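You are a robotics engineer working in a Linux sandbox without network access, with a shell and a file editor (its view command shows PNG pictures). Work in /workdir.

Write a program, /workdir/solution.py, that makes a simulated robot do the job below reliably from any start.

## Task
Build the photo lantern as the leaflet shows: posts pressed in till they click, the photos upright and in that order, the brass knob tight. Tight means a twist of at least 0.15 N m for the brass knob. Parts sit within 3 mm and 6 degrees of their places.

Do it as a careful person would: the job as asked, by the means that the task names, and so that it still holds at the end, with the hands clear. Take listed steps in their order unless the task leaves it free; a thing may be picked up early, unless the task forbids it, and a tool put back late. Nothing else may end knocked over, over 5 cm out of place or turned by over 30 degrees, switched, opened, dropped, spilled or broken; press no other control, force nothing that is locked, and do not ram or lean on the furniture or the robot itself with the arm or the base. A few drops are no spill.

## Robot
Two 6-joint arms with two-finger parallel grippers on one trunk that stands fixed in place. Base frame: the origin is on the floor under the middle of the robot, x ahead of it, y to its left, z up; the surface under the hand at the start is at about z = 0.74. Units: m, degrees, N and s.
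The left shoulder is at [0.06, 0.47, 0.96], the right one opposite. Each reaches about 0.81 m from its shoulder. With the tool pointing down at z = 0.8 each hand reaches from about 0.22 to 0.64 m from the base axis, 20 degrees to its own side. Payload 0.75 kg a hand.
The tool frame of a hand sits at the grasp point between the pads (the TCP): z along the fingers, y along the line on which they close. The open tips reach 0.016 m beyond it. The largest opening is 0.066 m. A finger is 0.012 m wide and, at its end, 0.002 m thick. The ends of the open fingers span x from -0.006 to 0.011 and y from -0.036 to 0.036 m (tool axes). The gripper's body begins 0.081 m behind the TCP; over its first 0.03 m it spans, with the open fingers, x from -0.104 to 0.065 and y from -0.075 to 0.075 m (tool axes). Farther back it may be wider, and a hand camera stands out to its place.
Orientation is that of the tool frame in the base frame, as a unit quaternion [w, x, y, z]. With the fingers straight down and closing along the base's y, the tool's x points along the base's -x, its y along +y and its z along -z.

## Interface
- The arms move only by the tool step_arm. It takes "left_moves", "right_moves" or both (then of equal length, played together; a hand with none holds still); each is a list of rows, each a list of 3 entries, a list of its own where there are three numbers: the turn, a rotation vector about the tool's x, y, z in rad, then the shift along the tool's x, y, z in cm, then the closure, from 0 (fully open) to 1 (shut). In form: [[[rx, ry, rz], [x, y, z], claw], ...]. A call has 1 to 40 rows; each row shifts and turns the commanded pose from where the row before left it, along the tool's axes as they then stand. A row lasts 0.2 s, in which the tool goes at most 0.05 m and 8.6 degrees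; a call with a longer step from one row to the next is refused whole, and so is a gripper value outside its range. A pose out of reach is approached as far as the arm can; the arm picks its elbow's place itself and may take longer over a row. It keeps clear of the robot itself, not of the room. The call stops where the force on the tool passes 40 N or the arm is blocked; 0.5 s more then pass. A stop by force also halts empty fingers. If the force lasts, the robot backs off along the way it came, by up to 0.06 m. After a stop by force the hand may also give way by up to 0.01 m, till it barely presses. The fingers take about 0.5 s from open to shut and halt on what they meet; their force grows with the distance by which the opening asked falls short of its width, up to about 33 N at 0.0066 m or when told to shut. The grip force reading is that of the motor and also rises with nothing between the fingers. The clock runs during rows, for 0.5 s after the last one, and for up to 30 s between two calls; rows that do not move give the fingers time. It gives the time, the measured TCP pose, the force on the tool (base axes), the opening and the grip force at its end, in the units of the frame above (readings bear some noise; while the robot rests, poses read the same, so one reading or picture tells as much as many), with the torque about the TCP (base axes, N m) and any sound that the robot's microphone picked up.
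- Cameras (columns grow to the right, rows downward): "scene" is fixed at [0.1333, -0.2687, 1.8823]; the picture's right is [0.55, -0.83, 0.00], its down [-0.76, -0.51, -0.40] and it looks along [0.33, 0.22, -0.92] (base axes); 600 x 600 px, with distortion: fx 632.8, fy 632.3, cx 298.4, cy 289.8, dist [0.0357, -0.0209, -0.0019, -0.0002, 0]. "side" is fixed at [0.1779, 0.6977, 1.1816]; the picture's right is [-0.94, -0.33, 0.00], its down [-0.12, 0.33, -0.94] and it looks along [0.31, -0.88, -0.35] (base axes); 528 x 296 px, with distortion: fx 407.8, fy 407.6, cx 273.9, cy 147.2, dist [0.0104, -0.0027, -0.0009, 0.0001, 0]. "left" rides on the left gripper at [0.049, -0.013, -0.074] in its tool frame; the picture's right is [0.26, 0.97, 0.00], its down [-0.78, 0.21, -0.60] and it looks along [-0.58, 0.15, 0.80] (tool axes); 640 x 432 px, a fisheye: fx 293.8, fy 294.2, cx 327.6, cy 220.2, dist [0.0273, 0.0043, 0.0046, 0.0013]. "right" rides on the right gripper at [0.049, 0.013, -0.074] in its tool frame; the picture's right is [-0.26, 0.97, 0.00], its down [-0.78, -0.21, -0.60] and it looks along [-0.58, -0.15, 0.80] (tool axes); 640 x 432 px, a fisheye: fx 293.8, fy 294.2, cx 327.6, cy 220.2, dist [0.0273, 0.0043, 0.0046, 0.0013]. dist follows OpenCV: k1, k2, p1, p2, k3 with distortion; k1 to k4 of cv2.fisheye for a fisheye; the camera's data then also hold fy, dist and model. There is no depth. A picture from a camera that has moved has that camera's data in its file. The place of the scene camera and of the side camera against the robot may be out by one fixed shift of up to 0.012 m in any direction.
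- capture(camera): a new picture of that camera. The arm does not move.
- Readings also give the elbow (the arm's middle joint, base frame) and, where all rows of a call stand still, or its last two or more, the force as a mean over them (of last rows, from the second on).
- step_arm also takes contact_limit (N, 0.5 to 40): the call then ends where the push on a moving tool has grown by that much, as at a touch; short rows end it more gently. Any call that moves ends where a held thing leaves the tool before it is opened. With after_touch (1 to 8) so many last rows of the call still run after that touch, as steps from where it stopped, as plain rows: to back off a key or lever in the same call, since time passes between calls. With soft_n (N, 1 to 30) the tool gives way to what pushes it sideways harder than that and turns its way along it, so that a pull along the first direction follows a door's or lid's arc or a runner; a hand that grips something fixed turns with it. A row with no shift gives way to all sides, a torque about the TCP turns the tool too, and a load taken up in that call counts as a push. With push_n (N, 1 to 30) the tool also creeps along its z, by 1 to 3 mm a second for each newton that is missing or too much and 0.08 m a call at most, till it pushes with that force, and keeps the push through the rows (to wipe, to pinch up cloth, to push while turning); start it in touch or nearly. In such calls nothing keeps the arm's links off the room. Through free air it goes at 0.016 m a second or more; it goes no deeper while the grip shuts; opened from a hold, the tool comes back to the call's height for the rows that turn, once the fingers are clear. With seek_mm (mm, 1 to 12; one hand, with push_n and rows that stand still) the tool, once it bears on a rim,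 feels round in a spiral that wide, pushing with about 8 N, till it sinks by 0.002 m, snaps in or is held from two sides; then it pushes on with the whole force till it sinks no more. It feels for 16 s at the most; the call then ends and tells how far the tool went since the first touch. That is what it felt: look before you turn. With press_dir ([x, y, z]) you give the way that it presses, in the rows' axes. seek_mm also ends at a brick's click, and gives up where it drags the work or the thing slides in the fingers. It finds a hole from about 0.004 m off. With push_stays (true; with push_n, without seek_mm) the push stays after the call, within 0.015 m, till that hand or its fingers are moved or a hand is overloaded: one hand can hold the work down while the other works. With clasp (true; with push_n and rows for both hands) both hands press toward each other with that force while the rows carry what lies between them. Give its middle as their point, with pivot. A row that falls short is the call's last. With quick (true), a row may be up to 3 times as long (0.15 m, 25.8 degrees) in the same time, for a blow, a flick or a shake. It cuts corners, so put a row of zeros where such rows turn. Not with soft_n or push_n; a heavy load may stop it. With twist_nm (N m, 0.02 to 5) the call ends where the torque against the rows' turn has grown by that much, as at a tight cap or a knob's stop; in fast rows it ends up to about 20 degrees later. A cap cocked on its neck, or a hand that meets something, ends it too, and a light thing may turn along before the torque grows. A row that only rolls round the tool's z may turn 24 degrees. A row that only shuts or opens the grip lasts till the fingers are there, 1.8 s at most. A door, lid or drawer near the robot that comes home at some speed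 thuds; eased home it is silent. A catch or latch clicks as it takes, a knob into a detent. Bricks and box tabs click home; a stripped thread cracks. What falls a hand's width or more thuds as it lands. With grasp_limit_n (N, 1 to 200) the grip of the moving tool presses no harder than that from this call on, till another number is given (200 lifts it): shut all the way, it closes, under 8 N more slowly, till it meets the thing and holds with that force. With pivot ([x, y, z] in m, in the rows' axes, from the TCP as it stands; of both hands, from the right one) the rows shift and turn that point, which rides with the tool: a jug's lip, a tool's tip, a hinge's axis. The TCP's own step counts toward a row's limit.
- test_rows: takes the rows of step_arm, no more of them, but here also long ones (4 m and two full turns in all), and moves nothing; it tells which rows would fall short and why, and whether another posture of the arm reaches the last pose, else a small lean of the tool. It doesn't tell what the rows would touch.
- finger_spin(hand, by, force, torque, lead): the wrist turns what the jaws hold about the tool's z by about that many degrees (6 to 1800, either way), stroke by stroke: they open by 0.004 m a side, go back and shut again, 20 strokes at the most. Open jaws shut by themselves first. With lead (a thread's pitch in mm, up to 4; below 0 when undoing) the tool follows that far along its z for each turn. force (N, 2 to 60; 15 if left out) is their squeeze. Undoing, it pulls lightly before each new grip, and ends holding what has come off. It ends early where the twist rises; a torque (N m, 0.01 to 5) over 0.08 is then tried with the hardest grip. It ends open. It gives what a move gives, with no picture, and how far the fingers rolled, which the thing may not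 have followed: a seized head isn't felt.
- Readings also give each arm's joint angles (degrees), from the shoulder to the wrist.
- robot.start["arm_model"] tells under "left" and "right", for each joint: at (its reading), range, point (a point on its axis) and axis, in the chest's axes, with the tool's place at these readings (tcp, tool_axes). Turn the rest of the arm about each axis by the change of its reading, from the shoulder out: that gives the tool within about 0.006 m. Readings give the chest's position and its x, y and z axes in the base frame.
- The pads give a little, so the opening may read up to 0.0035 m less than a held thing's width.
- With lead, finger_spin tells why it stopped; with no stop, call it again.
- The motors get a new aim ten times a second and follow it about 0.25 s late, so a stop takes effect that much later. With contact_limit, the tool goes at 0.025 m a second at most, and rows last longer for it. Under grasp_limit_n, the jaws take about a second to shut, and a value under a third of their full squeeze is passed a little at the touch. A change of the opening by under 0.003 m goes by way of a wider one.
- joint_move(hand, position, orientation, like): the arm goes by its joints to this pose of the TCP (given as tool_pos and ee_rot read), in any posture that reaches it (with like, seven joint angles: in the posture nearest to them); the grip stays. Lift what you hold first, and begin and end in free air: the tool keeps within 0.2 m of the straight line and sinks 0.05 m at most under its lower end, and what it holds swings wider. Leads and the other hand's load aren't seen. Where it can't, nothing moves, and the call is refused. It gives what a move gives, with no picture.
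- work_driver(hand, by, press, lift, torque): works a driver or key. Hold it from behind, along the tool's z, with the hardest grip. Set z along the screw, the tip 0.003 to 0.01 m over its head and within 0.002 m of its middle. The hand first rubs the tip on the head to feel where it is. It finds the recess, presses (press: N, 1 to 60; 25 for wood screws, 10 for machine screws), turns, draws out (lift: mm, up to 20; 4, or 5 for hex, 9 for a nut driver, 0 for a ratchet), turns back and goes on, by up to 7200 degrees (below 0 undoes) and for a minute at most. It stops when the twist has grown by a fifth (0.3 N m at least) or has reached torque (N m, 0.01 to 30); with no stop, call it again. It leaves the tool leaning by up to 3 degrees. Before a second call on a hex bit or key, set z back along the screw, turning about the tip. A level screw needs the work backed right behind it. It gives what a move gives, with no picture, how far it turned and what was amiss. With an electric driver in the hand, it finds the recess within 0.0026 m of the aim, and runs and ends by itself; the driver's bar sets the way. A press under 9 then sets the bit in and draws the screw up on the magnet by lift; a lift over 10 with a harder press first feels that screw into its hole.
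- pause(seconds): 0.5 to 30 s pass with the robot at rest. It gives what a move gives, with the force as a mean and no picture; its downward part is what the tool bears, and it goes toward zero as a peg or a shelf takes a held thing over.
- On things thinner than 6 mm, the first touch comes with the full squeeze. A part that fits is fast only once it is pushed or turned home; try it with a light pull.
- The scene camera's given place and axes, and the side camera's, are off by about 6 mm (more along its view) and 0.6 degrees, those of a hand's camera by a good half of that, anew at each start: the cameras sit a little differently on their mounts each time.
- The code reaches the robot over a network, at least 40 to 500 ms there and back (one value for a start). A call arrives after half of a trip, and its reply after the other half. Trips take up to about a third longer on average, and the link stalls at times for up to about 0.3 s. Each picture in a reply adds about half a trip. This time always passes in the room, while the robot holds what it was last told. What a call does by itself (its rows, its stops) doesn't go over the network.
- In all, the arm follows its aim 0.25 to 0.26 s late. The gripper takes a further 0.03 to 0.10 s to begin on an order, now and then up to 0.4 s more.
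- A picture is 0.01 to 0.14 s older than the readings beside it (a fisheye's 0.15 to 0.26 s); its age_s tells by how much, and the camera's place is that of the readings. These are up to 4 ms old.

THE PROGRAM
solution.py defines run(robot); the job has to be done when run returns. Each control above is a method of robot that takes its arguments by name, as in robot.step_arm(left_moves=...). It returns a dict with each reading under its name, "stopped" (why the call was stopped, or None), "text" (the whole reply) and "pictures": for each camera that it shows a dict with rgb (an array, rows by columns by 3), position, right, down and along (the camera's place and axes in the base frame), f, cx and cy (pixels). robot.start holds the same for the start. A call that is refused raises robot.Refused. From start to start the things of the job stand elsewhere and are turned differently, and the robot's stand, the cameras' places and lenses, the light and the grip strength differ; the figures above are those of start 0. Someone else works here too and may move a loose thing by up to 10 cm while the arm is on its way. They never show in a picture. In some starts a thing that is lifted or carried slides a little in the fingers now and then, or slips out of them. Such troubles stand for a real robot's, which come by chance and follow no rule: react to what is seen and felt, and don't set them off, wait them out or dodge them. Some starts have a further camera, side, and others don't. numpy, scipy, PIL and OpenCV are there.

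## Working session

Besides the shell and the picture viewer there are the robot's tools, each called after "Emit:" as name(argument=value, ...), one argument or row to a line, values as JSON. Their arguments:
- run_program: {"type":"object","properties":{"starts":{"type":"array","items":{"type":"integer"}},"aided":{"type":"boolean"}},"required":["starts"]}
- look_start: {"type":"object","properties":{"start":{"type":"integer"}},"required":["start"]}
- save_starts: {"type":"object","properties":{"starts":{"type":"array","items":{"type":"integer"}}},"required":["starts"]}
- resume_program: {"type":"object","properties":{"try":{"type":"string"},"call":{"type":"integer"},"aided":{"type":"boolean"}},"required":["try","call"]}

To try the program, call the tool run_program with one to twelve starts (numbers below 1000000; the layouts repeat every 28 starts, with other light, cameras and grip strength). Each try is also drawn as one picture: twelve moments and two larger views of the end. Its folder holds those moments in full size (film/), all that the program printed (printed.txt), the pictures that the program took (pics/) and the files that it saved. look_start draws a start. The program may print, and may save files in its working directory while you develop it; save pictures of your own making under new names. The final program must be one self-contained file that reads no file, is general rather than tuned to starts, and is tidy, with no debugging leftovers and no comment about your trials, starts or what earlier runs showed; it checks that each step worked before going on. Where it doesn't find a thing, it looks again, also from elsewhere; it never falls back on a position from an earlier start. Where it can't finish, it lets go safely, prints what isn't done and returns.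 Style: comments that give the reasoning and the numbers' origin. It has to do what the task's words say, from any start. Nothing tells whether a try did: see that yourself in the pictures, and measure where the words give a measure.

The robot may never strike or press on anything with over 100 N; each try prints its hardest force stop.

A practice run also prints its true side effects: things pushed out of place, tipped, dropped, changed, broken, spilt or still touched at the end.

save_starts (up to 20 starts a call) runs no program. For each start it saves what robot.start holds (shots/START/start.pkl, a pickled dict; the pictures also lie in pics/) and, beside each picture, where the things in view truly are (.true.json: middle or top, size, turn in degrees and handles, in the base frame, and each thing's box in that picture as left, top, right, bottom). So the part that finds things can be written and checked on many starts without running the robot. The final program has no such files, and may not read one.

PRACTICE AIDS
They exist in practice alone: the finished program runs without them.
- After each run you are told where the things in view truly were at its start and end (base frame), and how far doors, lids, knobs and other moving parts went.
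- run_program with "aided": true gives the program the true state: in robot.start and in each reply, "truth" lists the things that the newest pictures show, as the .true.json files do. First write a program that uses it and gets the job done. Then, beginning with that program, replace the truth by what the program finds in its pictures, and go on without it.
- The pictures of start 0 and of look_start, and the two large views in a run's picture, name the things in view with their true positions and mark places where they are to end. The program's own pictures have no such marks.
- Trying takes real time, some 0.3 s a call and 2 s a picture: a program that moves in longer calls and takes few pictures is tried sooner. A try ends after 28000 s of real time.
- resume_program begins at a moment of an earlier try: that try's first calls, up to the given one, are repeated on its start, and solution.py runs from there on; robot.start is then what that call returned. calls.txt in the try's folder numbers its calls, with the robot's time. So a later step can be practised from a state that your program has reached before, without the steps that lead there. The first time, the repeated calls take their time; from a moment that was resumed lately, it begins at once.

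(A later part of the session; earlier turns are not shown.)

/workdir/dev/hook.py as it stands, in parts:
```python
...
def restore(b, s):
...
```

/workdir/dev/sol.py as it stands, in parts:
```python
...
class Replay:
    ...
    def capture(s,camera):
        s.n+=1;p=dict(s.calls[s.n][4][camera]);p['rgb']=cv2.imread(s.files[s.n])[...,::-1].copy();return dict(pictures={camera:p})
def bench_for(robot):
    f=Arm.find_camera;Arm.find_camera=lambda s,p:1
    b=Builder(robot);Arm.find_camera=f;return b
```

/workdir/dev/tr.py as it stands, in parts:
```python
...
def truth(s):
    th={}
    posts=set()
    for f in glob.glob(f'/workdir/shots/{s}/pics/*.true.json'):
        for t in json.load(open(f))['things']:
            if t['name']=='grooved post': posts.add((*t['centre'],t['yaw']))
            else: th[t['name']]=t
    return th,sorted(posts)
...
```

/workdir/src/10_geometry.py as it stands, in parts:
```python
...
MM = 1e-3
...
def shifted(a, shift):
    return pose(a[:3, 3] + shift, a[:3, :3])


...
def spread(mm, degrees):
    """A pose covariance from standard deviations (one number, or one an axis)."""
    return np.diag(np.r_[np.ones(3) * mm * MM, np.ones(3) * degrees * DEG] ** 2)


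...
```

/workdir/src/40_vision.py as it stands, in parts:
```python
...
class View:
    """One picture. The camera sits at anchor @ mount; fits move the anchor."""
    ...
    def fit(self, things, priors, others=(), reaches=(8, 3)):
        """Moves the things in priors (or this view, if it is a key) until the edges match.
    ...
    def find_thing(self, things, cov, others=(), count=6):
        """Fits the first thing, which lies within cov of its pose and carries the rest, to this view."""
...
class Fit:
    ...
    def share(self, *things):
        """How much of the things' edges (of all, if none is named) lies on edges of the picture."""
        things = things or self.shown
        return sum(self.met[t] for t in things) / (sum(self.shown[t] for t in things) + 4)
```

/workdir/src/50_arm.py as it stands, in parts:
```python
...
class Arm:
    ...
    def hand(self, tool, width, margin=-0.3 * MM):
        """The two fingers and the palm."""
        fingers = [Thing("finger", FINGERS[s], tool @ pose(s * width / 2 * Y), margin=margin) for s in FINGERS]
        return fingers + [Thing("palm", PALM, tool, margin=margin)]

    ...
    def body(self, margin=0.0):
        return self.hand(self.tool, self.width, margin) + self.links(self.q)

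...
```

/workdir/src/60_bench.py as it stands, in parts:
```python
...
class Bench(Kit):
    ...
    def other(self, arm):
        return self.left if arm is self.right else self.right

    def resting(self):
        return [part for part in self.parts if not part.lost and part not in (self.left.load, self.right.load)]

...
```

```bash
cd /workdir && cat dev/hook.py dev/sol.py dev/ed.py dev/dry.py dev/resume.py dev/tk.py dev/sf.py dev/map.py tmp/k1.py dev/tr.py dev/mont.py
```

```text
# ===== DEV HOOK =====
import pickle, time, traceback, os
np.set_printoptions(precision=2, suppress=True, linewidth=200)
cv2.setNumThreads(1)
LOOKS, CALLS = [], []


class Spy:
    def __init__(s, r):
        s.r, s.start, s.Refused, s.t, s.truth = r, r.start, r.Refused, 0, {}
        s.n = 0

    def __getattr__(s, name):
        def f(**k):
            o = getattr(s.r, name)(**k)
            s.n += 1
            s.t = o.get('t', s.t)
            s.truth = o.get('truth', s.truth)
            CALLS.append((s.n, name, k, {a: b for a, b in o.items() if a != 'pictures'},
                          {c: {a: b for a, b in p.items() if a != 'rgb'} for c, p in o['pictures'].items()}))
            return o
        return f


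def snapshot(b):
    keep = lambda o: {k: (b.parts.index(v) if isinstance(v, Part) else v) for k, v in vars(o).items()
                      if isinstance(v, (np.ndarray, float, int, bool, str, Part, type(None)))}
    return pickle.loads(pickle.dumps(dict(things=[keep(t) for t in [*b.parts, b.board, b.leaflet]], arms=[keep(a) for a in b.arms])))


def restore(b, s):
    for o, d in zip([*b.parts, b.board, b.leaflet, *b.arms], s['things'] + s['arms']):
        vars(o).update(d)
    for a in b.arms:
        a.load = None if a.load is None else b.parts[a.load]
    for p in b.parts:
        p.carrier = None if p.carrier is None else b.parts[p.carrier]


LOG = []


def note(*a):
    LOG.append(' '.join(str(x) for x in a))
    if ECHO:
        print(LOG[-1])


ECHO = False


def state(tag, arm, seat, reply=None):
    low = pose(arm.load.shape.box[0][2] * Z)
    g = both(seat[:3, :3].T) @ gap(arm.load.pose @ low, seat @ low)
    note('   #%d' % arm.robot.n, tag, (g[:3] / MM).round(1), (g[3:] / DEG).round(1), arm.force,
         [l for l in reply["text"].split("\n") if not l.startswith(("left", "right", "chest", "t:"))] or '' if reply else "")


_look = Bench.look


def look(self, arm, *a, **k):
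    before = snapshot(self); t0 = time.process_time(); tool = arm.tool
    n = self.robot.n + 1
    try:
        view, fit = out = _look(self, arm, *a, **k)
    finally:
        LOOKS.append((n, arm.side, before, snapshot(self)))
    g = gap(arm.tool, tool)
    note('  #%d t%.0f look %s %.2f' % (n, self.robot.t, arm.side[0], fit.share()), (g[:3] / MM).round(1), (g[3:] / DEG).round(1),
          ' '.join('%s:%.2f/%d' % (t.name[:3], fit.share(t), fit.shown[t]) for t in fit.shown if fit.shown[t] > 15 and (fit.share(t) < .4 or t in (self.left.load, self.right.load))),
          '%.1fs' % (time.process_time() - t0))
    return out


Bench.look = look


def survey_truth(self):
    th = {}
    posts = []
    for t in self.robot.start['truth']:
        th[t['name'].split()[-1] if 'photo' not in t['name'] else t['name']] = t
    t = th['spring photo']; a = (t['yaw'] + 90) * DEG
    c = np.array(t['centre']) - turn(a * Z) @ [.0225, .15, 0]
    B = self.board.pose = upright(c[0], c[1], BOARD_Z, a)
    self.leaflet.pose = B @ pose((.304, 0, -.009))
    for p in self.parts:
        p.lost = False; p.cov = spread((1.5, 1.5, .1), (.1, .1, 1))
        if p.name in th:
            t = th[p.name]; p.pose = upright(*t['centre'][:2], t['foot_top_z'][0], (t['yaw'] + 90) * DEG)
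    for p, at in zip(self.posts, RACK_PLACES):
        p.pose, p.cov = B @ pose(np.array(at) * MM), spread((.4, .4, .2), 1)
    for p, i in zip(self.photos, (0, 3, 1, 2)):
        p.pose, p.cov = B @ pose(np.array(STAND_PLACES[i]) * MM, turn(-3 * DEG * Y)), spread((.5, 1, .2), (.2, 1, .5))


if AIDED:
    Bench.survey = survey_truth
_run = run


def run(robot):
    t0 = time.time()
    try:
        _run(Spy(robot))
    except Exception:
        note('\n'.join(l[:200] for l in traceback.format_exc().split('\n') if '^^' not in l)); print(traceback.format_exc()[-150:])
    open('log.txt', 'w').write('\n'.join(LOG) + '\n')
    pickle.dump((LOOKS, CALLS, {k: v for k, v in robot.start.items()}), open('rec.pkl', 'wb'))
    print('real %.0f cpu %.0f' % (time.time() - t0, time.process_time()))
"""Loads the sources and the hook; a fake robot for dry runs of planning."""
import glob,sys,pickle,json,time
sys.path.insert(0,'/workdir/dev')
from mont import mont,zoom
import tr
AIDED=False
for _f in sorted(glob.glob('/workdir/src/*.py'))+['/workdir/dev/hook.py']: exec(compile(open(_f).read(),_f,'exec'))
def draw(v,things,others=(),s=2,gamma=.7,spacing=4):
    im=cv2.resize((255*(v.rgb[...,::-1]/255.)**gamma).astype(np.uint8),None,fx=s,fy=s,interpolation=cv2.INTER_CUBIC)
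    m=v.marks(things,others,spacing)
    for p,w in zip(m.pixels,m.weight): cv2.circle(im,tuple(np.round(((p+.5)*s-.5)*16).astype(int)),12,(0,0,255) if w>.5 else (0,255,255),-1,cv2.LINE_AA,4)
    return im
class Fake:
    """Kinematics with backlash only."""
    class Refused(Exception): pass
    def __init__(s,n):
        s.start=tr.start(n);th,p=tr.truth(n);s.start['truth']=list(th.values());s.arms={h:Arm(s,h) for h in('left','right')};s.t=0;s.n=0
        s.q={h:a.q for h,a in s.arms.items()};s.aim={h:a.chain(a.q+SAG)[2] for h,a in s.arms.items()};s.w={h:.066 for h in s.arms};s.hold=0.
    def reply(s):
        o=dict(t=s.t,stopped=None,text='',pictures={})
        for h,a in s.arms.items():
            T=a.chain(s.q[h])[2]
            o.update({h+'_tool_pos':T[:3,3],h+'_ee_rot':np.roll(Rotation.from_matrix(T[:3,:3]).as_quat(),1),h+'_width':s.w[h],h+'_contact_force':[0,0,0],h+'_torque':[0,0,0],h+'_joint angles':np.insert(s.q[h]*a.signs/DEG,2,0)})
        return o
    def step_arm(s,**k):
        s.n+=1
        for h,a in s.arms.items():
            for r,p,c in k.get(h+'_moves',[]):
                assert norm(r)<8.6*DEG and norm(p)<5 and 0<=c<=1
                s.aim[h]=s.aim[h]@pose(np.array(p)/100,turn(r));qc=a.joints_for(s.aim[h])[0]-SAG;s.q[h]=np.clip(s.q[h],qc-FRICTION*1.1,qc+FRICTION*1.1);s.w[h]=max(.066*(1-c),s.hold);s.t+=.2
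        s.t+=.7;return s.reply()
    def finger_spin(s,**k): return s.reply()
    def pause(s,**k): return s.reply()
class Replay:
    class Refused(Exception): pass
    def __init__(s,run):
        s.dir='/workdir/runs/'+run;s.looks,s.calls,s.start=pickle.load(open(s.dir+'/rec.pkl','rb'));s.t=0;s.n=0;s.calls={c[0]:c for c in s.calls}
        caps=[n for n in sorted(s.calls) if s.calls[n][1]=='capture'];s.files=dict(zip(caps[::-1],sorted(glob.glob(s.dir+'/pics/*.png'),key=lambda f:-int(f.split('/')[-1].split('_')[0]))))
    def pause(s,**k):
        s.n+=1;return s.calls[s.n][3]
    def capture(s,camera):
        s.n+=1;p=dict(s.calls[s.n][4][camera]);p['rgb']=cv2.imread(s.files[s.n])[...,::-1].copy();return dict(pictures={camera:p})
def bench_for(robot):
    f=Arm.find_camera;Arm.find_camera=lambda s,p:1
    b=Builder(robot);Arm.find_camera=f;return b
def sub(f,a,b,c=1):
    f='/workdir/'+f;s=open(f).read(); assert a in s,(f,a); open(f,'w').write(s.replace(a,b) if c==0 else s.replace(a,b,c))
def between(f,a,b,new):
    f='/workdir/'+f;s=open(f).read(); i=s.index(a); j=s.index(b,i) if b else len(s); open(f,'w').write(s[:i]+new+s[j:])
from sol import *
import sol;sol.ECHO=True
Bench.survey=survey_truth
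Bench.look=lambda s,a,*k,**kk:(None,None)
for n in map(int,sys.argv[1:]):
    r=Fake(n);t0=time.time();b=bench_for(r);b.build();print(n,'t',r.t,r.n,'cpu',time.time()-t0)
"""resume.py RUN LOOKCALL 'code' [more RUN LOOKCALL pairs via comma] -> builds solution.py that restores the state before that look."""
from sol import *
import base64,zlib,os
states=[]
for run,n in zip(sys.argv[1].split(','),map(int,sys.argv[2].split(','))):
    r=Replay(run)
    snap=[l for l in r.looks if l[0]==n][0][2]
    st={k:v for k,v in r.start.items() if k not in('pictures','truth','text')}
    st['pictures']={c:{a:b for a,b in p.items() if a!='rgb'} for c,p in r.start['pictures'].items()}
    states.append((r.calls[n][3]['t'],n,st,snap))
blob=base64.b64encode(zlib.compress(pickle.dumps(states))).decode()
code=open(sys.argv[3]).read() if os.path.exists(sys.argv[3]) else sys.argv[3]
open('/workdir/tmp/res.py','w').write('''

import base64, zlib
def _run(robot):
    now = robot.start
    _, robot.n, robot.start, snap = min(pickle.loads(zlib.decompress(base64.b64decode(%r))), key=lambda s: abs(s[0] - now['t']))
    Arm.find_camera = lambda s, p: 1
    self = Builder(robot)
    restore(self, snap)
    exec(%r, dict(globals(), self=self, robot=robot))
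'''%(blob,code))
os.system('cd /workdir && python3 build.py dev tmp/res.py')
from sol import *
run,name,lo,hi=sys.argv[1],sys.argv[2],int(sys.argv[3]),int(sys.argv[4]);side=sys.argv[5] if len(sys.argv)>5 else 'right'
r=Replay(run)
for n in range(lo,hi+1):
    if n not in r.calls: break
    _,nm,k,o,_=r.calls[n]
    t=[(x['centre'],x['yaw'],x['tilt']) for x in o.get('truth') or [] if name in x['name']]
    print(n,nm,t,o.get(side+'_tool_pos'),o.get(side+'_contact_force'),o.get(side+'_torque'),o.get(side+'_width'),[l[:150] for l in o.get('text','').split('\n') if not l.startswith(('left','right','chest','t:','truth'))] if nm!='capture' else '')
from sol import *
for s in map(int,sys.argv[1:]) if sys.argv[1:] else range(40):
    r=Fake(s);b=bench_for(r);survey_truth(b);true=b.board.pose;T={p:p.pose for p in b.parts}
    fixed=b.posts+b.photos
    for p in fixed: at=p.pose;p.carrier=b.board;p.pose=at
    p=r.start['pictures']['scene'];v=View(p,camera_pose(p));blinds=b.left.body(.01)+b.right.body(.01)
    t0=time.time();sh=find_board(v,b.board,fixed,blinds);back=true@inverse(b.board.pose)
    ls=find_leaflet(v,b.leaflet,b.board,fixed+blinds)
    o='%2d %.2f leaf %.2f %s'%(s,sh,ls,((inverse(b.board.pose)@b.leaflet.pose)[:2,3]/MM).round());others=fixed+blinds+[b.leaflet]
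    for t in [b.base,b.deck,b.roof,b.cowl,b.knob,b.votive]:
        sc,at,cov=find_part(v,t,b.board,others)
        e=norm(gap(back@at,T[t])[:2])/MM if at is not None else 999
        hid=v.hidden(carry(inverse(back)@T[t],t.shape.core),blinds).mean()
        o+=' | %s %.2f %3.0f%s'%(t.name[:2],sc,e,'H' if hid>.3 else '!' if e>12 else ' ')
        if e<12: t.pose=at;others.append(t)
    o+=' 2nd '+' '.join('%.2f'%find_part(v,t,b.board,others)[0] for t in [b.roof,b.cowl,b.knob,b.votive])
    print(o,'%.0fs'%(time.time()-t0),flush=True)
from sol import *
r=Fake(4);b=bench_for(r)
holds=[h for h in b.photos[0].holds if h.pitch<=45]
def photo(B,k):
    at=B@upright(0,0,0,k*90*DEG)@pose((.045,0,.03+.123))
    return min(h.cost+b.left.strain(at@w@h.tool) for h in holds for w in b.photos[0].turns)
for yaw in (-20,-10,0,10):
    print('yaw',yaw)
    for x in (.42,.40,.38,.36,.34,.32):
        print(x,' | '.join('%4.1f %3.1f'%(max(photo(upright(x,y,BOARD_Z,yaw*DEG),k) for k in range(4)),b.right.strain(upright(x,y,BOARD_Z+.208,55*DEG)@Hold((0,0,4),0).tool)) for y in (.04,.02,0,-.02,-.04,-.06,-.08,-.1)))
arm=self.right; knob=self.knob
self.look(arm)
seat=upright(*carry(self.base.pose,np.array([0,0,.188])),yaw_of(knob.pose))
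arm.settle(shifted(seat,8*MM*Z)@inverse(arm.grip),arm.grip[:3,3],.5*MM,1*MM,.6*DEG)
self.sink(arm,seat,3*MM,4*MM,3*MM)
grip=arm.grip
h=knob.pose[2,3]-seat[2,3]
def tool(angle,height): return shifted(seat,height*Z)@upright(0,0,0,-angle)@inverse(grip)
def show(tag,r):
    t=[(x['centre'],x['yaw'],x['tilt']) for x in r.get('truth') or [] if 'knob' in x['name'] or 'base' in x['name']]
    note('#%d'%robot.n,tag,'h %.1f'%(h/MM),(carry(arm.tool,grip[:3,3])-seat[:3,3])/MM,'q5 %.1f lead %.1f'%(arm.q[5]/DEG,(arm.aim-arm.q)[5]/DEG),r['right_contact_force'],r['right_torque'],r['right_width'],r['right_grasp_force'],t,[l[:100] for l in r['text'].split('\n') if l.startswith(('stopped','heard'))])
def arc(a,b,h0,h1,step,**k):
    n=int(abs(b-a)/step)+1
    try: r=arm.play([arm.solve(tool(a+(b-a)*s,h0+(h1-h0)*s))[0] for s in np.arange(1,n+1)/n],**k)
    except Trouble: r=CALLS[-1][3]
    return r
q0=arm.q[5]
lo,hi=-140*DEG-q0,140*DEG-q0
arm.load=None
a=0
for stroke in range(11):
    r=arc(a,hi,h-1*MM,h-1*MM-(hi-a)/(2*np.pi)*MM,8*DEG if stroke<7 else 3*DEG,free=False,twist_nm=.14)
    h-=(arm.q[5]-q0-a)/(2*np.pi)*MM
    show('turn',r)
    if r['stopped']: break
    arm.play([arm.q],free=False)
    arm.set_width(.037)
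    grip=pose((4*MM,0,grip[2,3]),grip[:3,:3])
    show('back',arc(arm.q[5]-q0,lo,h,h,8*DEG))
    arm.settle(tool(lo,h),grip[:3,3],1*MM,1.5*MM,tries=3)
    show('shut',arm.set_width(0))
    a=lo
a=arm.q[5]-q0
n=0
for i in range(25):
    r=arc(a,a+1.5*DEG,h,h,3*DEG,free=False);a+=1.5*DEG
    show('tighten',r)
    n+=abs(r['right_torque'][2])>.2
    if n>8 or r['stopped']: break
arm.play([arm.q],free=False)
show('open',arm.set_width(.037))
import json,glob,pickle
def truth(s):
    th={}
    posts=set()
    for f in glob.glob(f'/workdir/shots/{s}/pics/*.true.json'):
        for t in json.load(open(f))['things']:
            if t['name']=='grooved post': posts.add((*t['centre'],t['yaw']))
            else: th[t['name']]=t
    return th,sorted(posts)
def start(s): return pickle.load(open(f'/workdir/shots/{s}/start.pkl','rb'))
import cv2,sys,numpy as np
def mont(ims,cols,scale=1.0,labels=None):
    h=max(i.shape[0] for i in ims); w=max(i.shape[1] for i in ims)
    rows=(len(ims)+cols-1)//cols
    o=np.zeros((rows*h,cols*w,3),np.uint8)
    for k,i in enumerate(ims):
        r,c=divmod(k,cols); o[r*h:r*h+i.shape[0],c*w:c*w+i.shape[1]]=i
        if labels: cv2.putText(o,str(labels[k]),(c*w+4,r*h+18),0,0.6,(0,255,255),2)
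    if scale!=1: o=cv2.resize(o,None,fx=scale,fy=scale,interpolation=cv2.INTER_AREA if scale<1 else cv2.INTER_CUBIC)
    return o
if __name__=='__main__':
    out=sys.argv[1];cols=int(sys.argv[2]);sc=float(sys.argv[3])
    fs=sys.argv[4:]
    cv2.imwrite(out,mont([cv2.imread(f) for f in fs],cols,sc,[f.replace('/pics','').replace('.png','')[-22:] for f in fs]))
def zoom(im,x0,y0,x1,y1,s,grid=20,gamma=1.0):
    c=cv2.resize(np.ascontiguousarray(im[y0:y1,x0:x1]),None,fx=s,fy=s,interpolation=cv2.INTER_CUBIC)
    if gamma!=1: c=(255*(c/255.)**gamma).astype(np.uint8)
    if grid:
        for x in range(-(-x0//grid)*grid,x1,grid):
            X=int((x-x0+.5)*s);cv2.putText(c,str(x),(X-12,10),0,.35,(0,0,255),1)
            for y in range(-(-y0//grid)*grid,y1,grid): cv2.circle(c,(X,int((y-y0+.5)*s)),1,(0,0,255),-1)
        for y in range(-(-y0//grid)*grid,y1,grid): cv2.putText(c,str(y),(0,int((y-y0+.5)*s)+4),0,.35,(0,0,255),1)
    return c
```

```bash
cd /workdir && ls runs runs/010_start4 && cat runs/010_start4/log.txt | cut -c1-170 | grep -v "sink\|travel" | head -150; cat runs/010_start4/printed.txt | head -60
```

```text
runs:
003_start0
004_start0
005_start35
006_start35
006_start7
007_start7
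008_start26
008_start3
008_start35
008_start4
009_start7
010_start16
010_start4
010_start7
010_start9
011_start4
012_start4
013_start4
014_start4

runs/010_start4:
calls.txt
film
film.png
log.txt
pics
printed.txt
rec.pkl
solution.py
  #3 t10 look r 0.61 [ 0.2 -2.  -3.6] [-0.3  1.9  1.5]  1.2s
  #5 t12 look l 0.57 [-0.8 -5.7  1.3] [-4.  -3.2  2.8]  1.3s
base 0.11607786731473549 right 10
  #8 t19 look r 0.57 [ 5.  -1.5  6.5] [ 0.3  0.2 -0.1]  1.2s
  #11 t24 look r 0.54 [-0.2  0.4 -0.1] [0.1 0.  0.1] boa:0.37/593 0.1s
width 0.0389
  #19 t33 look r 0.62 [ 0.2 -0.2 -0.5] [ 0.1 -0.1  0.2] bas:0.69/301 1.0s
  #24 t40 look r 0.60 [-0.1 -0.3  0.4] [-0.1  0.1  0. ]  0.1s
[ 0.   -0.   -0.    0.    0.   -0.05]
PART post 0.19 right 30 25
  #27 t45 look r 0.75 [ 0.5  0.2 -1.1] [-0.1  0.2 -0. ]  1.3s
  #30 t50 look r 0.73 [ 0.2 -0.2  0.1] [ 0. -0.  0.]  0.2s
width 0.0191
  #39 t59 look r 0.75 [0.  0.1 0.4] [ 0.1  0.  -0. ] pos:0.69/269 1.0s
  #42 t66 look r 0.66 [ 0.7 -1.1 -0.1] [-0.1 -0.2 -0.2] pos:0.66/268 0.9s
  #46 t70 look r 0.66 [-0.1 -0.1 -0.5] [-0.   0.1 -0. ] pos:0.65/267 0.9s
   #55 settled False [ 1.4 -0.3 16.8] [-0.1 -0.3  0.2] [-2.6 -2.7 -1.1] 
ENTERED post 0
  #63 t88 look r 0.63 [ 0.1 -0.6 -0.2] [-0.   0.1  0. ]  0.1s
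RELEASED [0.24 1.21 0.48] [ 1.02 -0.15 -0.45]
PART post 0.09 right 25 64
  #66 t93 look r 0.77 [-0.2 -0.1 -0.6] [-0.1  0.1  0. ]  0.1s
  #69 t96 look r 0.77 [-0.2  0.3  0.3] [ 0.1 -0.   0.1]  0.1s
width 0.0191
  #74 t102 look r 0.77 [0.6 0.2 0.5] [ 0.1 -0.1  0.1] pos:0.72/262 1.1s
  #77 t109 look r 0.62 [0.4 0.9 1.1] [ 0.2 -0.  -0. ] pos:0.60/263 1.0s
  #80 t113 look r 0.63 [-1.2  0.2 -2.7] [-0.1  0.4  0.1] pos:0.60/264 1.0s
   #83 settled True [ 0.1  0.3 14. ] [-0.  -0.   0.3] [ 3.3  5.6 -0.6] 
ENTERED post 0
  #90 t125 look r 0.60 [-0.1 -0.4  0.3] [-0.   0.  -0.1]  0.1s
RELEASED [0.17 0.67 0.22] [ 0.6  -0.05 -0.45]
PART post 0.1 right 25 91
  #93 t130 look r 0.77 [-0.2 -0.4 -0.6] [-0.2  0.   0.1]  0.1s
  #97 t134 look r 0.76 [ 0.1  0.3 -0.3] [ 0. -0.  0.]  0.1s
width 0.0191
  #106 t143 look r 0.76 [0.5 0.2 0.3] [ 0.  -0.  -0.1] pos:0.73/260 1.0s
  #109 t150 look r 0.61 [-0.4 -0.5 -0.1] [-0.  -0.  -0.1] pos:0.61/260 0.9s
  #112 t154 look r 0.63 [ 0.2  0.1 -0.3] [-0. -0.  0.] pos:0.63/256 1.0s
   #118 settled True [-0.  -0.5 15. ] [-0.1 -0.  -0.1] [-0.5  0.1 -0.7] 
ENTERED post 0
  #125 t168 look r 0.58 [-0.  -0.2 -0.2] [-0.  0.  0.]  0.2s
RELEASED [0.27 1.16 0.16] [ 0.66 -0.15 -0.52]
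PART post 0.07 right 25 126
  #128 t173 look r 0.81 [-0.3 -0.3 -0.3] [-0.   0.1  0.1]  0.1s
  #131 t177 look r 0.78 [ 0.3 -0.1 -0.1] [ 0. -0. -0.]  0.1s
width 0.0191
  #137 t183 look r 0.77 [ 0.5 -0.2  0.8] [-0.  -0.  -0.1] pos:0.73/265 1.0s
  #140 t190 look r 0.62 [0.5 0.8 0.7] [ 0.2 -0.1 -0.1] pos:0.59/264 1.0s
  #144 t195 look r 0.63 [-0.  -0.2 -0.1] [0. 0. 0.] pos:0.57/265 1.0s
   #153 settled False [-0.8 -0.2 14.8] [-0.1  0.1  0.1] [ 3.3  4.  -0.5] 
ENTERED post 0
  #160 t211 look r 0.58 [ 0.  -0.1  0. ] [0. 0. 0.]  0.2s
RELEASED [0.23 0.58 0.34] [ 0.54 -0.17 -0.2 ]
PART votive 1.63 right 7 161
  #163 t217 look r 0.73 [-1.3 -1.2 -2.4] [-0.3 -0.  -0.2]  0.1s
  #167 t221 look r 0.72 [ 0.2  0.4 -0.7] [ 0.1  0.  -0. ]  0.1s
width 0.0383
  #177 t231 look r 0.76 [0.3 0.1 0.2] [ 0. -0. -0.] vot:0.62/133 1.1s
  #180 t237 look r 0.57 [ 0.4 -0.2  0.9] [0.1 0.1 0.1] vot:0.54/129 1.0s
  #185 t247 look r 0.58 [-0.6 -0.1 -1.5] [-0.1  0.1  0.1] vot:0.56/131 1.0s
   #191 settled True [-0.2 -0.4  7.2] [-0.1  0.1 -0.1] [-0.7 -0.3 -3. ] 
ENTERED votive 0
  #199 t261 look r 0.59 [ 0.3 -0.3  0.6] [ 0.1 -0.   0.1] pos:0.39/35 0.2s
RELEASED [ 0.39  0.54 -1.86] [0.48 0.11 0.15]
PART green photo 0.27 left 15 200
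  #203 t272 look l 0.65 [-5.4 -0.9 -3.5] [-0.4 -1.1  0.5]  1.5s
  #207 t278 look l 0.65 [-0.  -0.2  0.1] [-0.  -0.1 -0. ]  0.1s
width 0.0029
  #213 t284 look l 0.74 [0.5 0.1 1.2] [-0.  -0.1  0.1] gre:0.76/132 1.1s
  #216 t292 look l 0.61 [1.4 0.1 2.1] [-0.6  0.1 -0. ] gre:0.76/130 1.4s
  #220 t297 look l 0.62 [ 0.1  0.3 -0. ] [ 0.1  0.  -0.1] gre:0.77/132 1.0s
   #229 settled False [  0.2   0.3 106.4] [ 0.1 -0.1  0.4] [-0.2  0.6 -3.3] 
ENTERED green photo 0
  #243 t324 look l 0.64 [-0.4 -0.7  1. ] [-0.1 -0.  -0.2]  0.2s
RELEASED [ 2.48 -1.21 -0.96] [-0.3  -1.09  0.02]
PART blue photo 0.28 left 15 244
  #246 t330 look l 0.72 [-1.3  1.2 -4.1] [0.3 0.1 0.3]  0.2s
  #250 t334 look l 0.73 [-0.5 -0.4 -0.6] [ 0.1  0.  -0.1]  0.1s
width 0.0029
  #262 t345 look l 0.70 [ 0.  -0.4  1.4] [-0.  -0.1 -0.1] blu:0.79/140 1.1s
  #265 t353 look l 0.66 [2.3 0.3 2.6] [-0.5 -0.   0.1] blu:0.74/140 0.9s
  #268 t357 look l 0.67 [-0.1 -0.   0.4] [-0.  0. -0.] blu:0.74/140 1.0s
   #271 settled True [  0.1   0.1 103.7] [-0.  0.  0.] [-2.2  4.1 -1.1] 
  #275 t364 look l 0.67 [ 0.3  0.1 -0.1] [ 0.1 -0.   0.1] blu:0.74/137 1.0s
   #278 settled True [ -0.1   0.1 103.9] [ 0. -0. -0.] [ 3.7 -6.3  0.5] 
ENTERED blue photo 1
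  #292 t386 look l 0.65 [ 0.3 -0.1  1.1] [-0.  -0.1 -0. ]  0.1s
RELEASED [ 0.1   0.41 -0.44] [ 0.13  0.1  -0.  ]
PART orange photo 3.02 left 45 293
  #295 t392 look l 0.59 [ 0.2  0.1 -2.9] [ 0.4 -0.   0.1]  0.2s
  #299 t397 look l 0.65 [-0.2 -0.3  0.2] [-0.   0.   0.1]  0.1s
width 0.0029
  #304 t402 look l 0.65 [0.3 0.1 0.6] [ 0.  -0.   0.1] ora:0.76/164 1.0s
  #307 t411 look l 0.59 [-0.3  0.6  0.7] [0.1 0.4 0.1] ora:0.78/168 0.9s
  #310 t415 look l 0.59 [-0.2 -0.2  0.4] [ 0.  -0.  -0.1] pos:0.30/15 ora:0.78/170 0.9s
   #319 settled False [ -0.9  -1.1 103. ] [-0.2  0.3 -0.2] [-1.7  3.9 -1. ] 
ENTERED orange photo 0
  #333 t443 look l 0.63 [-1.2 -1.   1.6] [ 0.1 -0.2 -0.1]  0.2s
RELEASED [ 3.19  0.36 -0.99] [ 0.52 -0.36  0.14]
PART white photo 1.08 left 35 334
  #336 t451 look l 0.63 [-0.5  1.1 -5.5] [0.1 0.2 0.3]  0.1s
  #340 t455 look l 0.64 [ 0.4 -0.2 -0.2] [-0.1 -0.   0.2]  0.1s
width 0.0029
  #345 t461 look l 0.67 [1.2 0.  2.3] [-0.  -0.2  0.1] whi:0.76/154 1.0s
  #348 t467 look l 0.68 [ 0.7 -0.2  1.7] [-0.2  0.   0.2] whi:0.75/154 0.9s
  #351 t471 look l 0.68 [-0.1  0.2 -0.7] [-0.1  0.1 -0. ] whi:0.76/153 0.9s
   #357 settled True [  0.4   0.  103.7] [ 0.  -0.3 -0.1] [ 4.  -2.9 -0.5] 
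ENTERED white photo 0
  #371 t496 look l 0.67 [0.5 0.7 0.6] [ 0.   0.1 -0.1]  0.1s
RELEASED [ 0.19 -2.62 -0.74] [-0.54 -0.06 -0.04]
PART deck 0.43 left 20 372
  #374 t502 look l 0.67 [-0.3 -2.4  1.1] [ 0.1 -0.1 -0.5]  0.1s
  #379 t508 look l 0.63 [ 0.2 -0.7  0.4] [-0.1 -0.   0. ]  0.1s
width 0.0193
  #389 t517 look l 0.65 [0.4 0.2 0.6] [ 0.1 -0.1  0.1] dec:0.61/283 1.0s
  #392 t524 look l 0.71 [-0.1  0.8 -1.4] [-0.2 -0.1  0.3] dec:0.66/284 0.9s
  #395 t528 look l 0.65 [-0.5  0.3 -0.9] [-0.   0.1  0. ] dec:0.62/285 0.9s
   #404 settled False [-0.6 -0.3 10.5] [-0.1  0.1  0.1] [-0.6  0.5 -1.5] 
ENTERED deck 0
  #411 t545 look l 0.67 [0.2 0.5 0.6] [-0.1 -0.   0.1]  0.1s
RELEASED [-0.44 -0.19 -0.38] [ 0.26  0.14 -0.13]
PART roof 0.78 right 10 412
  #415 t554 look r 0.68 [-0.3  1.2  0. ] [-0.1  0.   0. ]  0.1s
  #420 t559 look r 0.66 [ 0.1  0.2 -0.3] [ 0.1  0.1 -0.1]  0.1s
width 0.0371
  #432 t570 look r 0.68 [0.3 0.3 0.2] [ 0.1 -0.  -0. ] roo:0.75/299 1.0s
  #435 t578 look r 0.54 [ 0.2 -1.1  0.1] [ 0.1 -0.1 -0.2] roo:0.56/299 1.0s
  #439 t583 look r 0.54 [-0.2 -0.1 -0.1] [-0.1  0.   0.1] roo:0.61/299 1.0s
   #445 settled True [ 0.3 -0.1 35.4] [-0.  -0.1 -0. ] [-4.8 -5.4 -3.5] 
ENTERED roof 0
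  #453 t599 look r 0.54 [0.3 0.1 0.6] [ 0.1 -0.   0. ]  0.1s
RELEASED [0.72 0.39 0.55] [-0.09  0.05 -0.13]
PART cowl 1.53 right 40 454
  #456 t605 look r 0.62 [-0.7  0.7 -0.6] [ 0.  -0.1  0.1]  0.1s
  #459 t609 look r 0.61 [0.1 0.4 0.3] [-0.  -0.   0.1]  0.1s
width 0.0482
  #467 t617 look r 0.64 [-0.3 -0.4 -0.3] [ 0.   0.  -0.1] cow:0.57/121 1.0s
  #470 t624 look r 0.53 [-0.3 -0.9  0. ] [-0.1  0.   0. ] cow:0.65/121 1.0s
  #473 t628 look r 0.60 [-0.  -0.  -0.7] [-0.1  0.1 -0. ] cow:0.70/120 0.9s
   #476 settled True [ 0.2  0.2 19.1] [ 0.   0.2 -0.2] [-2.4 -2.5 -0.8] 
ENTERED cowl 0
  #484 t641 look r 0.57 [-0.2 -0.5 -0.3] [-0.   0.1  0.1]  0.1s
RELEASED [ 0.01  1.48 -0.73] [-0.77 -0.85 -0.02]
PART knob 1.65 right 0 485
  #487 t646 look r 0.66 [-0.   0.2 -0.6] [-0.   0.2  0.1] kno:0.34/49 0.1s
  #490 t649 look r 0.60 [-0.6 -0.   0. ] [-0.   0.1  0.1]  0.1s
width 0.025
  #495 t654 look r 0.69 [0.3 0.1 0.3] [ 0.  -0.1 -0.1] kno:0.66/63 0.9s
  #498 t661 look r 0.60 [ 0.6 -0.   0.1] [ 0.2 -0.1 -0.5] kno:0.57/69 1.0s
  #502 t665 look r 0.58 [-0.5 -0.1 -0.6] [ 0.   0.1 -0. ] kno:0.55/69 1.1s
real 1372 cpu 74
```

View /workdir/start0/pics/000_scene.png

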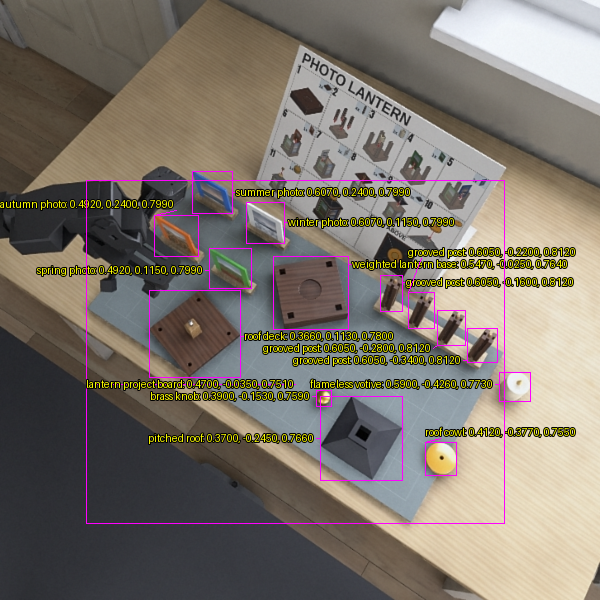

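```bash
cd /workdir/dev && export OMP_NUM_THREADS=1 && python3 -c "
import tr,collections
names=collections.Counter();tilts=collections.Counter()
for s in range(40):
    th,p=tr.truth(s)
    for n,t in th.items():
        names[n]+=1
        if 'photo' in n: tilts[(n,round(t['tilt']))]+=1
        if s<12 and not any(k in n for k in('photo','lantern','roof','knob','votive')): print(s,n,t['centre'],t.get('size'),t.get('foot_top_z'))
print(names,tilts)
"; cut -c1-260 ../runs/014_start4/log.txt | tail -32; grep -B3 -A1 snap ../runs/010_start4/log.txt | cut -c1-200 | head -24
```

```text
0 yellow baby t-shirt [0.553, -0.928, 0.765] None None
2 yellow baby t-shirt [0.554, -0.928, 0.765] None None
3 yellow baby t-shirt [0.553, -0.928, 0.765] None None
4 yellow baby t-shirt [0.553, -0.878, 0.765] None None
5 yellow baby t-shirt [0.554, -0.928, 0.765] None None
5 linen basket [0.545, -0.92, 0.757] [0.275, 0.235, 0.035] [0.74, 0.775]
6 yellow baby t-shirt [0.504, -0.878, 0.765] None None
6 linen basket [0.495, -0.87, 0.757] [0.275, 0.235, 0.035] [0.74, 0.775]
8 yellow baby t-shirt [0.553, -0.878, 0.765] None None
9 yellow baby t-shirt [0.553, -0.928, 0.765] None None
9 linen basket [0.545, -0.92, 0.757] [0.275, 0.235, 0.035] [0.74, 0.775]
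Counter({'weighted lantern base': 40, 'flameless votive': 40, 'spring photo': 40, 'summer photo': 40, 'autumn photo': 40, 'winter photo': 40, 'roof deck': 40, 'pitched roof': 40, 'roof cowl': 40, 'brass knob': 40, 'yellow baby t-shirt': 29, 'lantern project board': 25, 'linen basket': 15, 'lantern leaflet': 4}) Counter({('spring photo', 3): 40, ('summer photo', 3): 40, ('autumn photo', 3): 40, ('winter photo', 3): 40})
#627 turn h 5.1 [ 0.4  -0.38  5.06] q5 138.5 lead 0.6 [-5.3, -8.0, -0.6] [0.12, -0.23, 0.04] 0.0247 32.9 [([0.369, -0.022, 0.764], 177.0, 0), ([0.368, -0.022, 0.951], 159.0, 0)] []
#630 back h 5.1 [-0.83 -0.09  4.39] q5 -142.1 lead -0.2 [-4.4, -5.8, -1.5] [0.1, -0.05, 0.01] 0.0365 0.0 [([0.369, -0.022, 0.764], 177.0, 0), ([0.368, -0.022, 0.951], 158.0, 0)] []
#631 shut h 5.1 [-0.33 -0.51  4.39] q5 -142.3 lead 0.1 [-2.7, -6.6, -0.1] [0.09, -0.06, 0.02] 0.025 32.5 [([0.369, -0.022, 0.764], 177.0, 0), ([0.368, -0.021, 0.951], 159.0, 0)] []
#632 turn h 4.4 [ 1.41 -0.02  3.88] q5 138.6 lead 0.5 [0.4, 0.0, 2.6] [-0.2, 0.02, 0.04] 0.025 33.4 [([0.369, -0.022, 0.764], 177.0, 0), ([0.369, -0.021, 0.951], -120.0, 0)] []
#635 back h 4.4 [0.01 1.17 5.  ] q5 -141.7 lead -0.4 [-2.8, -6.1, -2.0] [0.09, -0.01, 0.0] 0.0371 0.1 [([0.369, -0.022, 0.764], 177.0, 0), ([0.369, -0.021, 0.951], -120.0, 0)] []
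#638 shut h 4.4 [1.2  0.33 4.92] q5 -142.1 lead 0.2 [-7.6, -10.6, -0.3] [-0.06, -0.04, -0.01] 0.025 32.4 [([0.369, -0.022, 0.764], 177.0, 0), ([0.369, -0.021, 0.951], -120.0, 0)] []
#639 turn h 3.6 [1.44 0.33 3.93] q5 138.6 lead 0.5 [-2.0, -4.9, 4.3] [-0.04, 0.01, 0.03] 0.025 33.1 [([0.369, -0.022, 0.764], 177.0, 0), ([0.369, -0.021, 0.95], -41.0, 0)] []
#642 back h 3.6 [0.19 1.93 3.89] q5 -142.0 lead -0.3 [-4.6, -6.7, -2.9] [0.08, -0.05, -0.03] 0.0371 0.1 [([0.369, -0.022, 0.764], 177.0, 0), ([0.369, -0.021, 0.95], -41.0, 0)] []
#646 shut h 3.6 [-0.69 -0.7   4.02] q5 -142.0 lead -0.3 [4.8, 7.5, 3.3] [-0.37, 0.01, 0.02] 0.0245 32.5 [([0.369, -0.022, 0.764], 177.0, 0), ([0.369, -0.021, 0.95], -41.0, 0)] []
#647 turn h 2.8 [ 1.73 -1.13  2.53] q5 138.6 lead 0.6 [-6.1, -10.1, 2.8] [-0.03, 0.0, 0.06] 0.0245 32.9 [([0.369, -0.022, 0.764], 177.0, 0), ([0.369, -0.021, 0.949], 40.0, 0)] []
#650 back h 2.8 [ 0.99  1.31 -0.48] q5 -142.0 lead -0.2 [-4.8, -6.8, -1.8] [0.1, -0.04, -0.01] 0.0374 0.1 [([0.369, -0.022, 0.764], 177.0, 0), ([0.369, -0.021, 0.949], 39.0, 0)] []
#653 shut h 2.8 [ 0.45 -0.53  2.52] q5 -142.0 lead 0.0 [3.1, 5.2, 0.4] [-0.1, 0.11, -0.01] 0.0245 32.7 [([0.369, -0.022, 0.764], 177.0, 0), ([0.37, -0.021, 0.95], 39.0, 0)] []
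#654 turn h 2.0 [ 1.58 -0.36  0.68] q5 138.7 lead 0.5 [-6.3, -9.7, 1.0] [0.04, -0.27, 0.02] 0.0245 32.8 [([0.369, -0.022, 0.764], 177.0, 0), ([0.369, -0.021, 0.949], 120.0, 0)] []
#657 back h 2.0 [0.06 1.99 0.91] q5 -141.6 lead -0.4 [-1.5, -3.0, 0.6] [0.02, 0.05, -0.03] 0.0374 0.1 [([0.369, -0.022, 0.764], 177.0, 0), ([0.369, -0.021, 0.948], 119.0, 0)] []
#660 shut h 2.0 [-0.19 -0.2   3.01] q5 -142.1 lead -0.2 [4.6, 7.0, 0.6] [-0.07, 0.11, 0.0] 0.0247 33.2 [([0.369, -0.022, 0.764], 177.0, 0), ([0.369, -0.021, 0.948], 120.0, 0)] []
#662 turn h 1.4 [ 2.41 -0.63  2.22] q5 94.3 lead 0.0 [0.3, 0.4, 1.7] [0.11, -0.14, -0.1] 0.0245 33.3 [([0.369, -0.022, 0.764], 177.0, 0), ([0.369, -0.021, 0.948], -110.0, 0)] ['stopped in row 40 (right hand): the torque grew by the amount asked; the commanded 
#663 tighten h 1.4 [ 1.68 -1.68  2.48] q5 94.8 lead 0.8 [6.2, 8.0, 3.3] [-0.18, 0.12, 0.07] 0.0245 33.2 [([0.369, -0.022, 0.764], 177.0, 0), ([0.369, -0.022, 0.948], -110.0, 0)] []
#664 tighten h 1.4 [ 2.05 -0.69  2.23] q5 95.7 lead 1.3 [-4.6, -9.7, 1.4] [0.13, -0.19, 0.19] 0.0245 33.0 [([0.369, -0.022, 0.764], 177.0, 0), ([0.369, -0.021, 0.948], -111.0, 0)] []
#665 tighten h 1.4 [ 1.87 -0.83  2.34] q5 97.1 lead 1.4 [5.9, 6.3, 9.4] [-0.09, 0.04, 0.16] 0.0245 33.4 [([0.369, -0.022, 0.764], 177.0, 0), ([0.369, -0.021, 0.948], -112.0, 0)] []
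#666 tighten h 1.4 [ 1.94 -0.85  2.14] q5 98.7 lead 1.3 [-1.0, -3.5, 4.7] [0.09, -0.14, 0.2] 0.0245 33.1 [([0.369, -0.022, 0.764], 177.0, 0), ([0.369, -0.021, 0.948], -113.0, 0)] []
#667 tighten h 1.4 [ 1.93 -0.78  2.09] q5 100.1 lead 1.4 [-4.6, -9.9, 1.8] [0.12, -0.13, 0.21] 0.0245 33.1 [([0.369, -0.022, 0.764], 177.0, 0), ([0.369, -0.021, 0.948], -114.0, 0)] []
#668 tighten h 1.4 [ 1.76 -0.89  2.27] q5 101.8 lead 1.2 [6.4, 7.1, 3.0] [-0.12, 0.09, 0.2] 0.0245 32.9 [([0.369, -0.022, 0.764], 177.0, 0), ([0.369, -0.021, 0.948], -116.0, 0)] []
#669 tighten h 1.4 [ 1.93 -0.83  2.04] q5 103.1 lead 1.4 [-4.9, -10.3, 0.2] [0.15, -0.16, 0.22] 0.0245 32.8 [([0.369, -0.022, 0.764], 177.0, 0), ([0.369, -0.021, 0.948], -116.0, 0)] []
#670 tighten h 1.4 [ 1.51 -1.07  2.02] q5 104.5 lead 1.4 [4.9, 5.9, 0.8] [-0.1, 0.04, 0.21] 0.0245 32.8 [([0.369, -0.022, 0.764], 177.0, 0), ([0.369, -0.022, 0.948], -117.0, 0)] []
#671 tighten h 1.4 [ 1.55 -0.98  1.83] q5 106.0 lead 1.4 [1.3, -1.5, 4.4] [-0.19, 0.09, 0.19] 0.0245 33.2 [([0.369, -0.022, 0.764], 177.0, 0), ([0.369, -0.022, 0.948], -119.0, 0)] []
#672 tighten h 1.4 [ 1.57 -1.    1.75] q5 107.2 lead 1.7 [-3.6, -8.6, 2.1] [0.16, -0.12, 0.24] 0.0245 32.9 [([0.369, -0.022, 0.764], 177.0, 0), ([0.369, -0.021, 0.948], -120.0, 0)] []
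#673 tighten h 1.4 [ 1.51 -0.95  1.77] q5 108.8 lead 1.6 [-3.7, -8.9, 2.2] [0.11, -0.16, 0.25] 0.0245 33.0 [([0.369, -0.022, 0.764], 177.0, 0), ([0.369, -0.021, 0.948], -121.0, 0)] []
#674 tighten h 1.4 [ 1.68 -0.69  1.67] q5 110.1 lead 1.7 [0.4, -1.2, 10.5] [-0.13, 0.01, 0.27] 0.0245 32.7 [([0.369, -0.022, 0.764], 177.0, 0), ([0.369, -0.021, 0.948], -122.0, 0)] []
#675 tighten h 1.4 [ 1.5  -0.88  1.72] q5 112.1 lead 1.2 [-4.6, -9.8, 1.3] [0.14, -0.21, 0.29] 0.0245 32.7 [([0.369, -0.022, 0.764], 177.0, 0), ([0.369, -0.021, 0.948], -124.0, 0)] []
#676 tighten h 1.4 [ 1.4  -0.98  1.71] q5 113.5 lead 1.4 [6.6, 6.7, 9.0] [-0.05, 0.13, 0.24] 0.0245 33.0 [([0.369, -0.022, 0.764], 177.0, 0), ([0.369, -0.021, 0.948], -125.0, 0)] []
#677 tighten h 1.4 [ 1.32 -1.03  1.61] q5 114.6 lead 1.7 [-0.8, -3.3, 3.6] [-0.16, 0.09, 0.23] 0.0245 33.6 [([0.369, -0.022, 0.764], 177.0, 0), ([0.369, -0.021, 0.948], -126.0, 0)] []
#679 open h 1.4 [ 1.78 -1.38  1.7 ] q5 114.4 lead 0.2 [0.6, 2.2, 0.2] [0.0, 0.05, 0.02] 0.0374 0.0 [([0.369, -0.022, 0.764], 177.0, 0), ([0.369, -0.021, 0.948], -126.0, 0)] []
   #57 sink 9.5 [ 0.8 -0.2 10.3] [-0.1 -0.1 -0.3] [1.1 1.7 0.8] 
   #58 sink 6.5 [ 0.7 -0.2  7.2] [-0.2 -0.1 -0.1] [1.5 2.1 2.6] 
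ENTERED post 0
   #59 sink -5.0 [ 1.5 -0.8  0.3] [-0.2 -0.3 -0.2] [-0.8 -3.   8.9] ['heard: snap']
  #63 t88 look r 0.63 [ 0.1 -0.6 -0.2] [-0.   0.1  0. ]  0.1s
--
   #84 sink 10.0 [ 0.2 -0.2 10.3] [-0.   0.  -0.2] [0.9 1.1 1.7] 
   #85 sink 7.0 [ 0.  -0.1  7.9] [-0.   0.  -0.2] [0.9 2.  2.1] 
ENTERED post 0
   #86 sink -5.0 [ 1.5 -0.4  0. ] [-0.  -0.2 -0.2] [-0.7 -3.4  8.2] ['heard: snap']
  #90 t125 look r 0.60 [-0.1 -0.4  0.3] [-0.   0.  -0.1]  0.1s
--
   #119 sink 11.0 [-0.1 -0.9 12.1] [-0.1 -0.1 -0.1] [1.5 1.1 1.3] 
   #120 sink 8.0 [0.4 0.2 8.2] [-0.2 -0.2 -0.1] [1.9 0.7 2.2] 
ENTERED post 0
   #121 sink -5.0 [ 1.3 -0.7 -0. ] [-0.2 -0.5 -0.1] [-0.9 -1.2  9. ] ['heard: snap']
  #125 t168 look r 0.58 [-0.  -0.2 -0.2] [-0.  0.  0.]  0.2s
--
   #154 sink 10.8 [-0.  -0.5 11.1] [-0.2 -0.2 -0.3] [0.7 0.8 2.3] 
   #155 sink 7.8 [ 0.8 -0.5  8.1] [ 0.1  0.2 -0. ] [-4.4 -5.3  1.6] 
ENTERED post 0
   #156 sink -5.0 [ 1.5 -0.5 -0.1] [-0.2 -0.5 -0.2] [-1.4 -4.8 16.9] ['heard: snap']
  #160 t211 look r 0.58 [ 0.  -0.1  0. ] [0. 0. 0.]  0.2s
```

```bash
cd /workdir/dev && export OMP_NUM_THREADS=1 && cat > sh.py <<'EOF'
from sol import *
import collections
rng=np.random.default_rng(0)
P=collections.defaultdict(list);A=collections.defaultdict(list)
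for run in sys.argv[1:]:
    r=Replay(run);b=bench_for(r)
    for n,side,before,after in r.looks[::2]:
        restore(b,after);arm=getattr(b,side);r.n=n
        v=View(r.capture(side)['pictures'][side],arm.tool,arm.mount)
        v.riders=arm.hand(np.eye(4),arm.width,1.2*MM)[:2]+([arm.load.at(arm.grip,2*MM)] if arm.load else [])
        rest=b.resting();bl=b.other(arm).body(3*MM)
        for p in rest:
            if p.carrier: continue
            g=[p]+[q for q in rest if q.carrier is p];o=[b.board]+[q for q in rest if q not in g]+bl
            at=p.pose;name=p.name.split()[-1]+('+' if len(g)>1 else '')
            f=v.fit(g,{p:(at,p.cov+p.stir)},o,(8,4,3));sh=sum(f.shown.values())
            if sh>12:
                P[name].append((f.share(),sh))
                a=rng.uniform(0,6.3);p.pose=shifted(at,rng.uniform(.02,.1)*np.array([np.cos(a),np.sin(a),0]))
                f=v.fit(g,{p:(p.pose,p.cov+p.stir)},o,(8,4,3))
                f2=v.find_thing(g,spread((5,5,.1),(.1,.1,5)),o,3) if rng.random()<.5 else f
                if sum(f.shown.values())>12: A[name].append((f.share(),sum(f.shown.values()),f2.share()))
            p.pose=at
for k in P:
    p=np.array(P[k]);a=np.array(A[k])
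    for lo,hi in((12,40),(40,1e9)):
        s=(p[:,1]>=lo)&(p[:,1]<hi);t=(a[:,1]>=lo)&(a[:,1]<hi)
        if s.any() and t.any(): print(k,lo,s.sum(),np.percentile(p[s,0],(0,5,50)),'absent',np.percentile(a[t,0],(50,95,100)),'wide',np.percentile(a[t,2],(75,97,100)))
EOF
time python3 sh.py 010_start4 010_start16 010_start9
```

```text
base 40 10 [0.67 0.67 0.69] absent [0.08 0.12 0.13] wide [0.22 0.31 0.32]
post 12 2 [0.36 0.37 0.46] absent [0.11 0.14 0.15] wide [0.16 0.21 0.22]
post 40 54 [0.58 0.6  0.75] absent [0.13 0.26 0.35] wide [0.26 0.48 0.5 ]
roof 12 7 [0.54 0.55 0.7 ] absent [0.11 0.17 0.17] wide [0.17 0.19 0.19]
roof 40 19 [0.57 0.62 0.71] absent [0.09 0.19 0.21] wide [0.16 0.2  0.21]
knob 12 5 [0.52 0.53 0.58] absent [0.07 0.12 0.13] wide [0.17 0.2  0.21]
knob 40 5 [0.24 0.29 0.54] absent [0.07 0.11 0.11] wide [0.11 0.11 0.11]
votive 12 5 [0.51 0.53 0.6 ] absent [0.14 0.15 0.16] wide [0.23 0.26 0.26]
votive 40 6 [0.5  0.5  0.52] absent [0.13 0.14 0.15] wide [0.22 0.25 0.25]
photo 12 33 [0.4  0.48 0.64] absent [0.12 0.31 0.37] wide [0.38 0.6  0.68]
photo 40 70 [0.56 0.59 0.73] absent [0.14 0.23 0.31] wide [0.27 0.55 0.7 ]
deck 12 9 [0.6  0.6  0.63] absent [0.13 0.22 0.24] wide [0.24 0.31 0.32]
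deck 40 47 [0.58 0.63 0.7 ] absent [0.11 0.2  0.26] wide [0.23 0.4  0.65]
cowl 12 23 [0.22 0.31 0.67] absent [0.08 0.15 0.23] wide [0.17 0.27 0.29]
cowl 40 18 [0.28 0.29 0.66] absent [0.1  0.18 0.21] wide [0.17 0.26 0.29]
base+ 12 5 [0.63 0.64 0.66] absent [0.11 0.2  0.21] wide [0.16 0.2  0.21]
base+ 40 78 [0.43 0.49 0.64] absent [0.12 0.25 0.27] wide [0.21 0.31 0.37]
real	1m58.707s
user	1m54.901s
sys	0m1.842s
```

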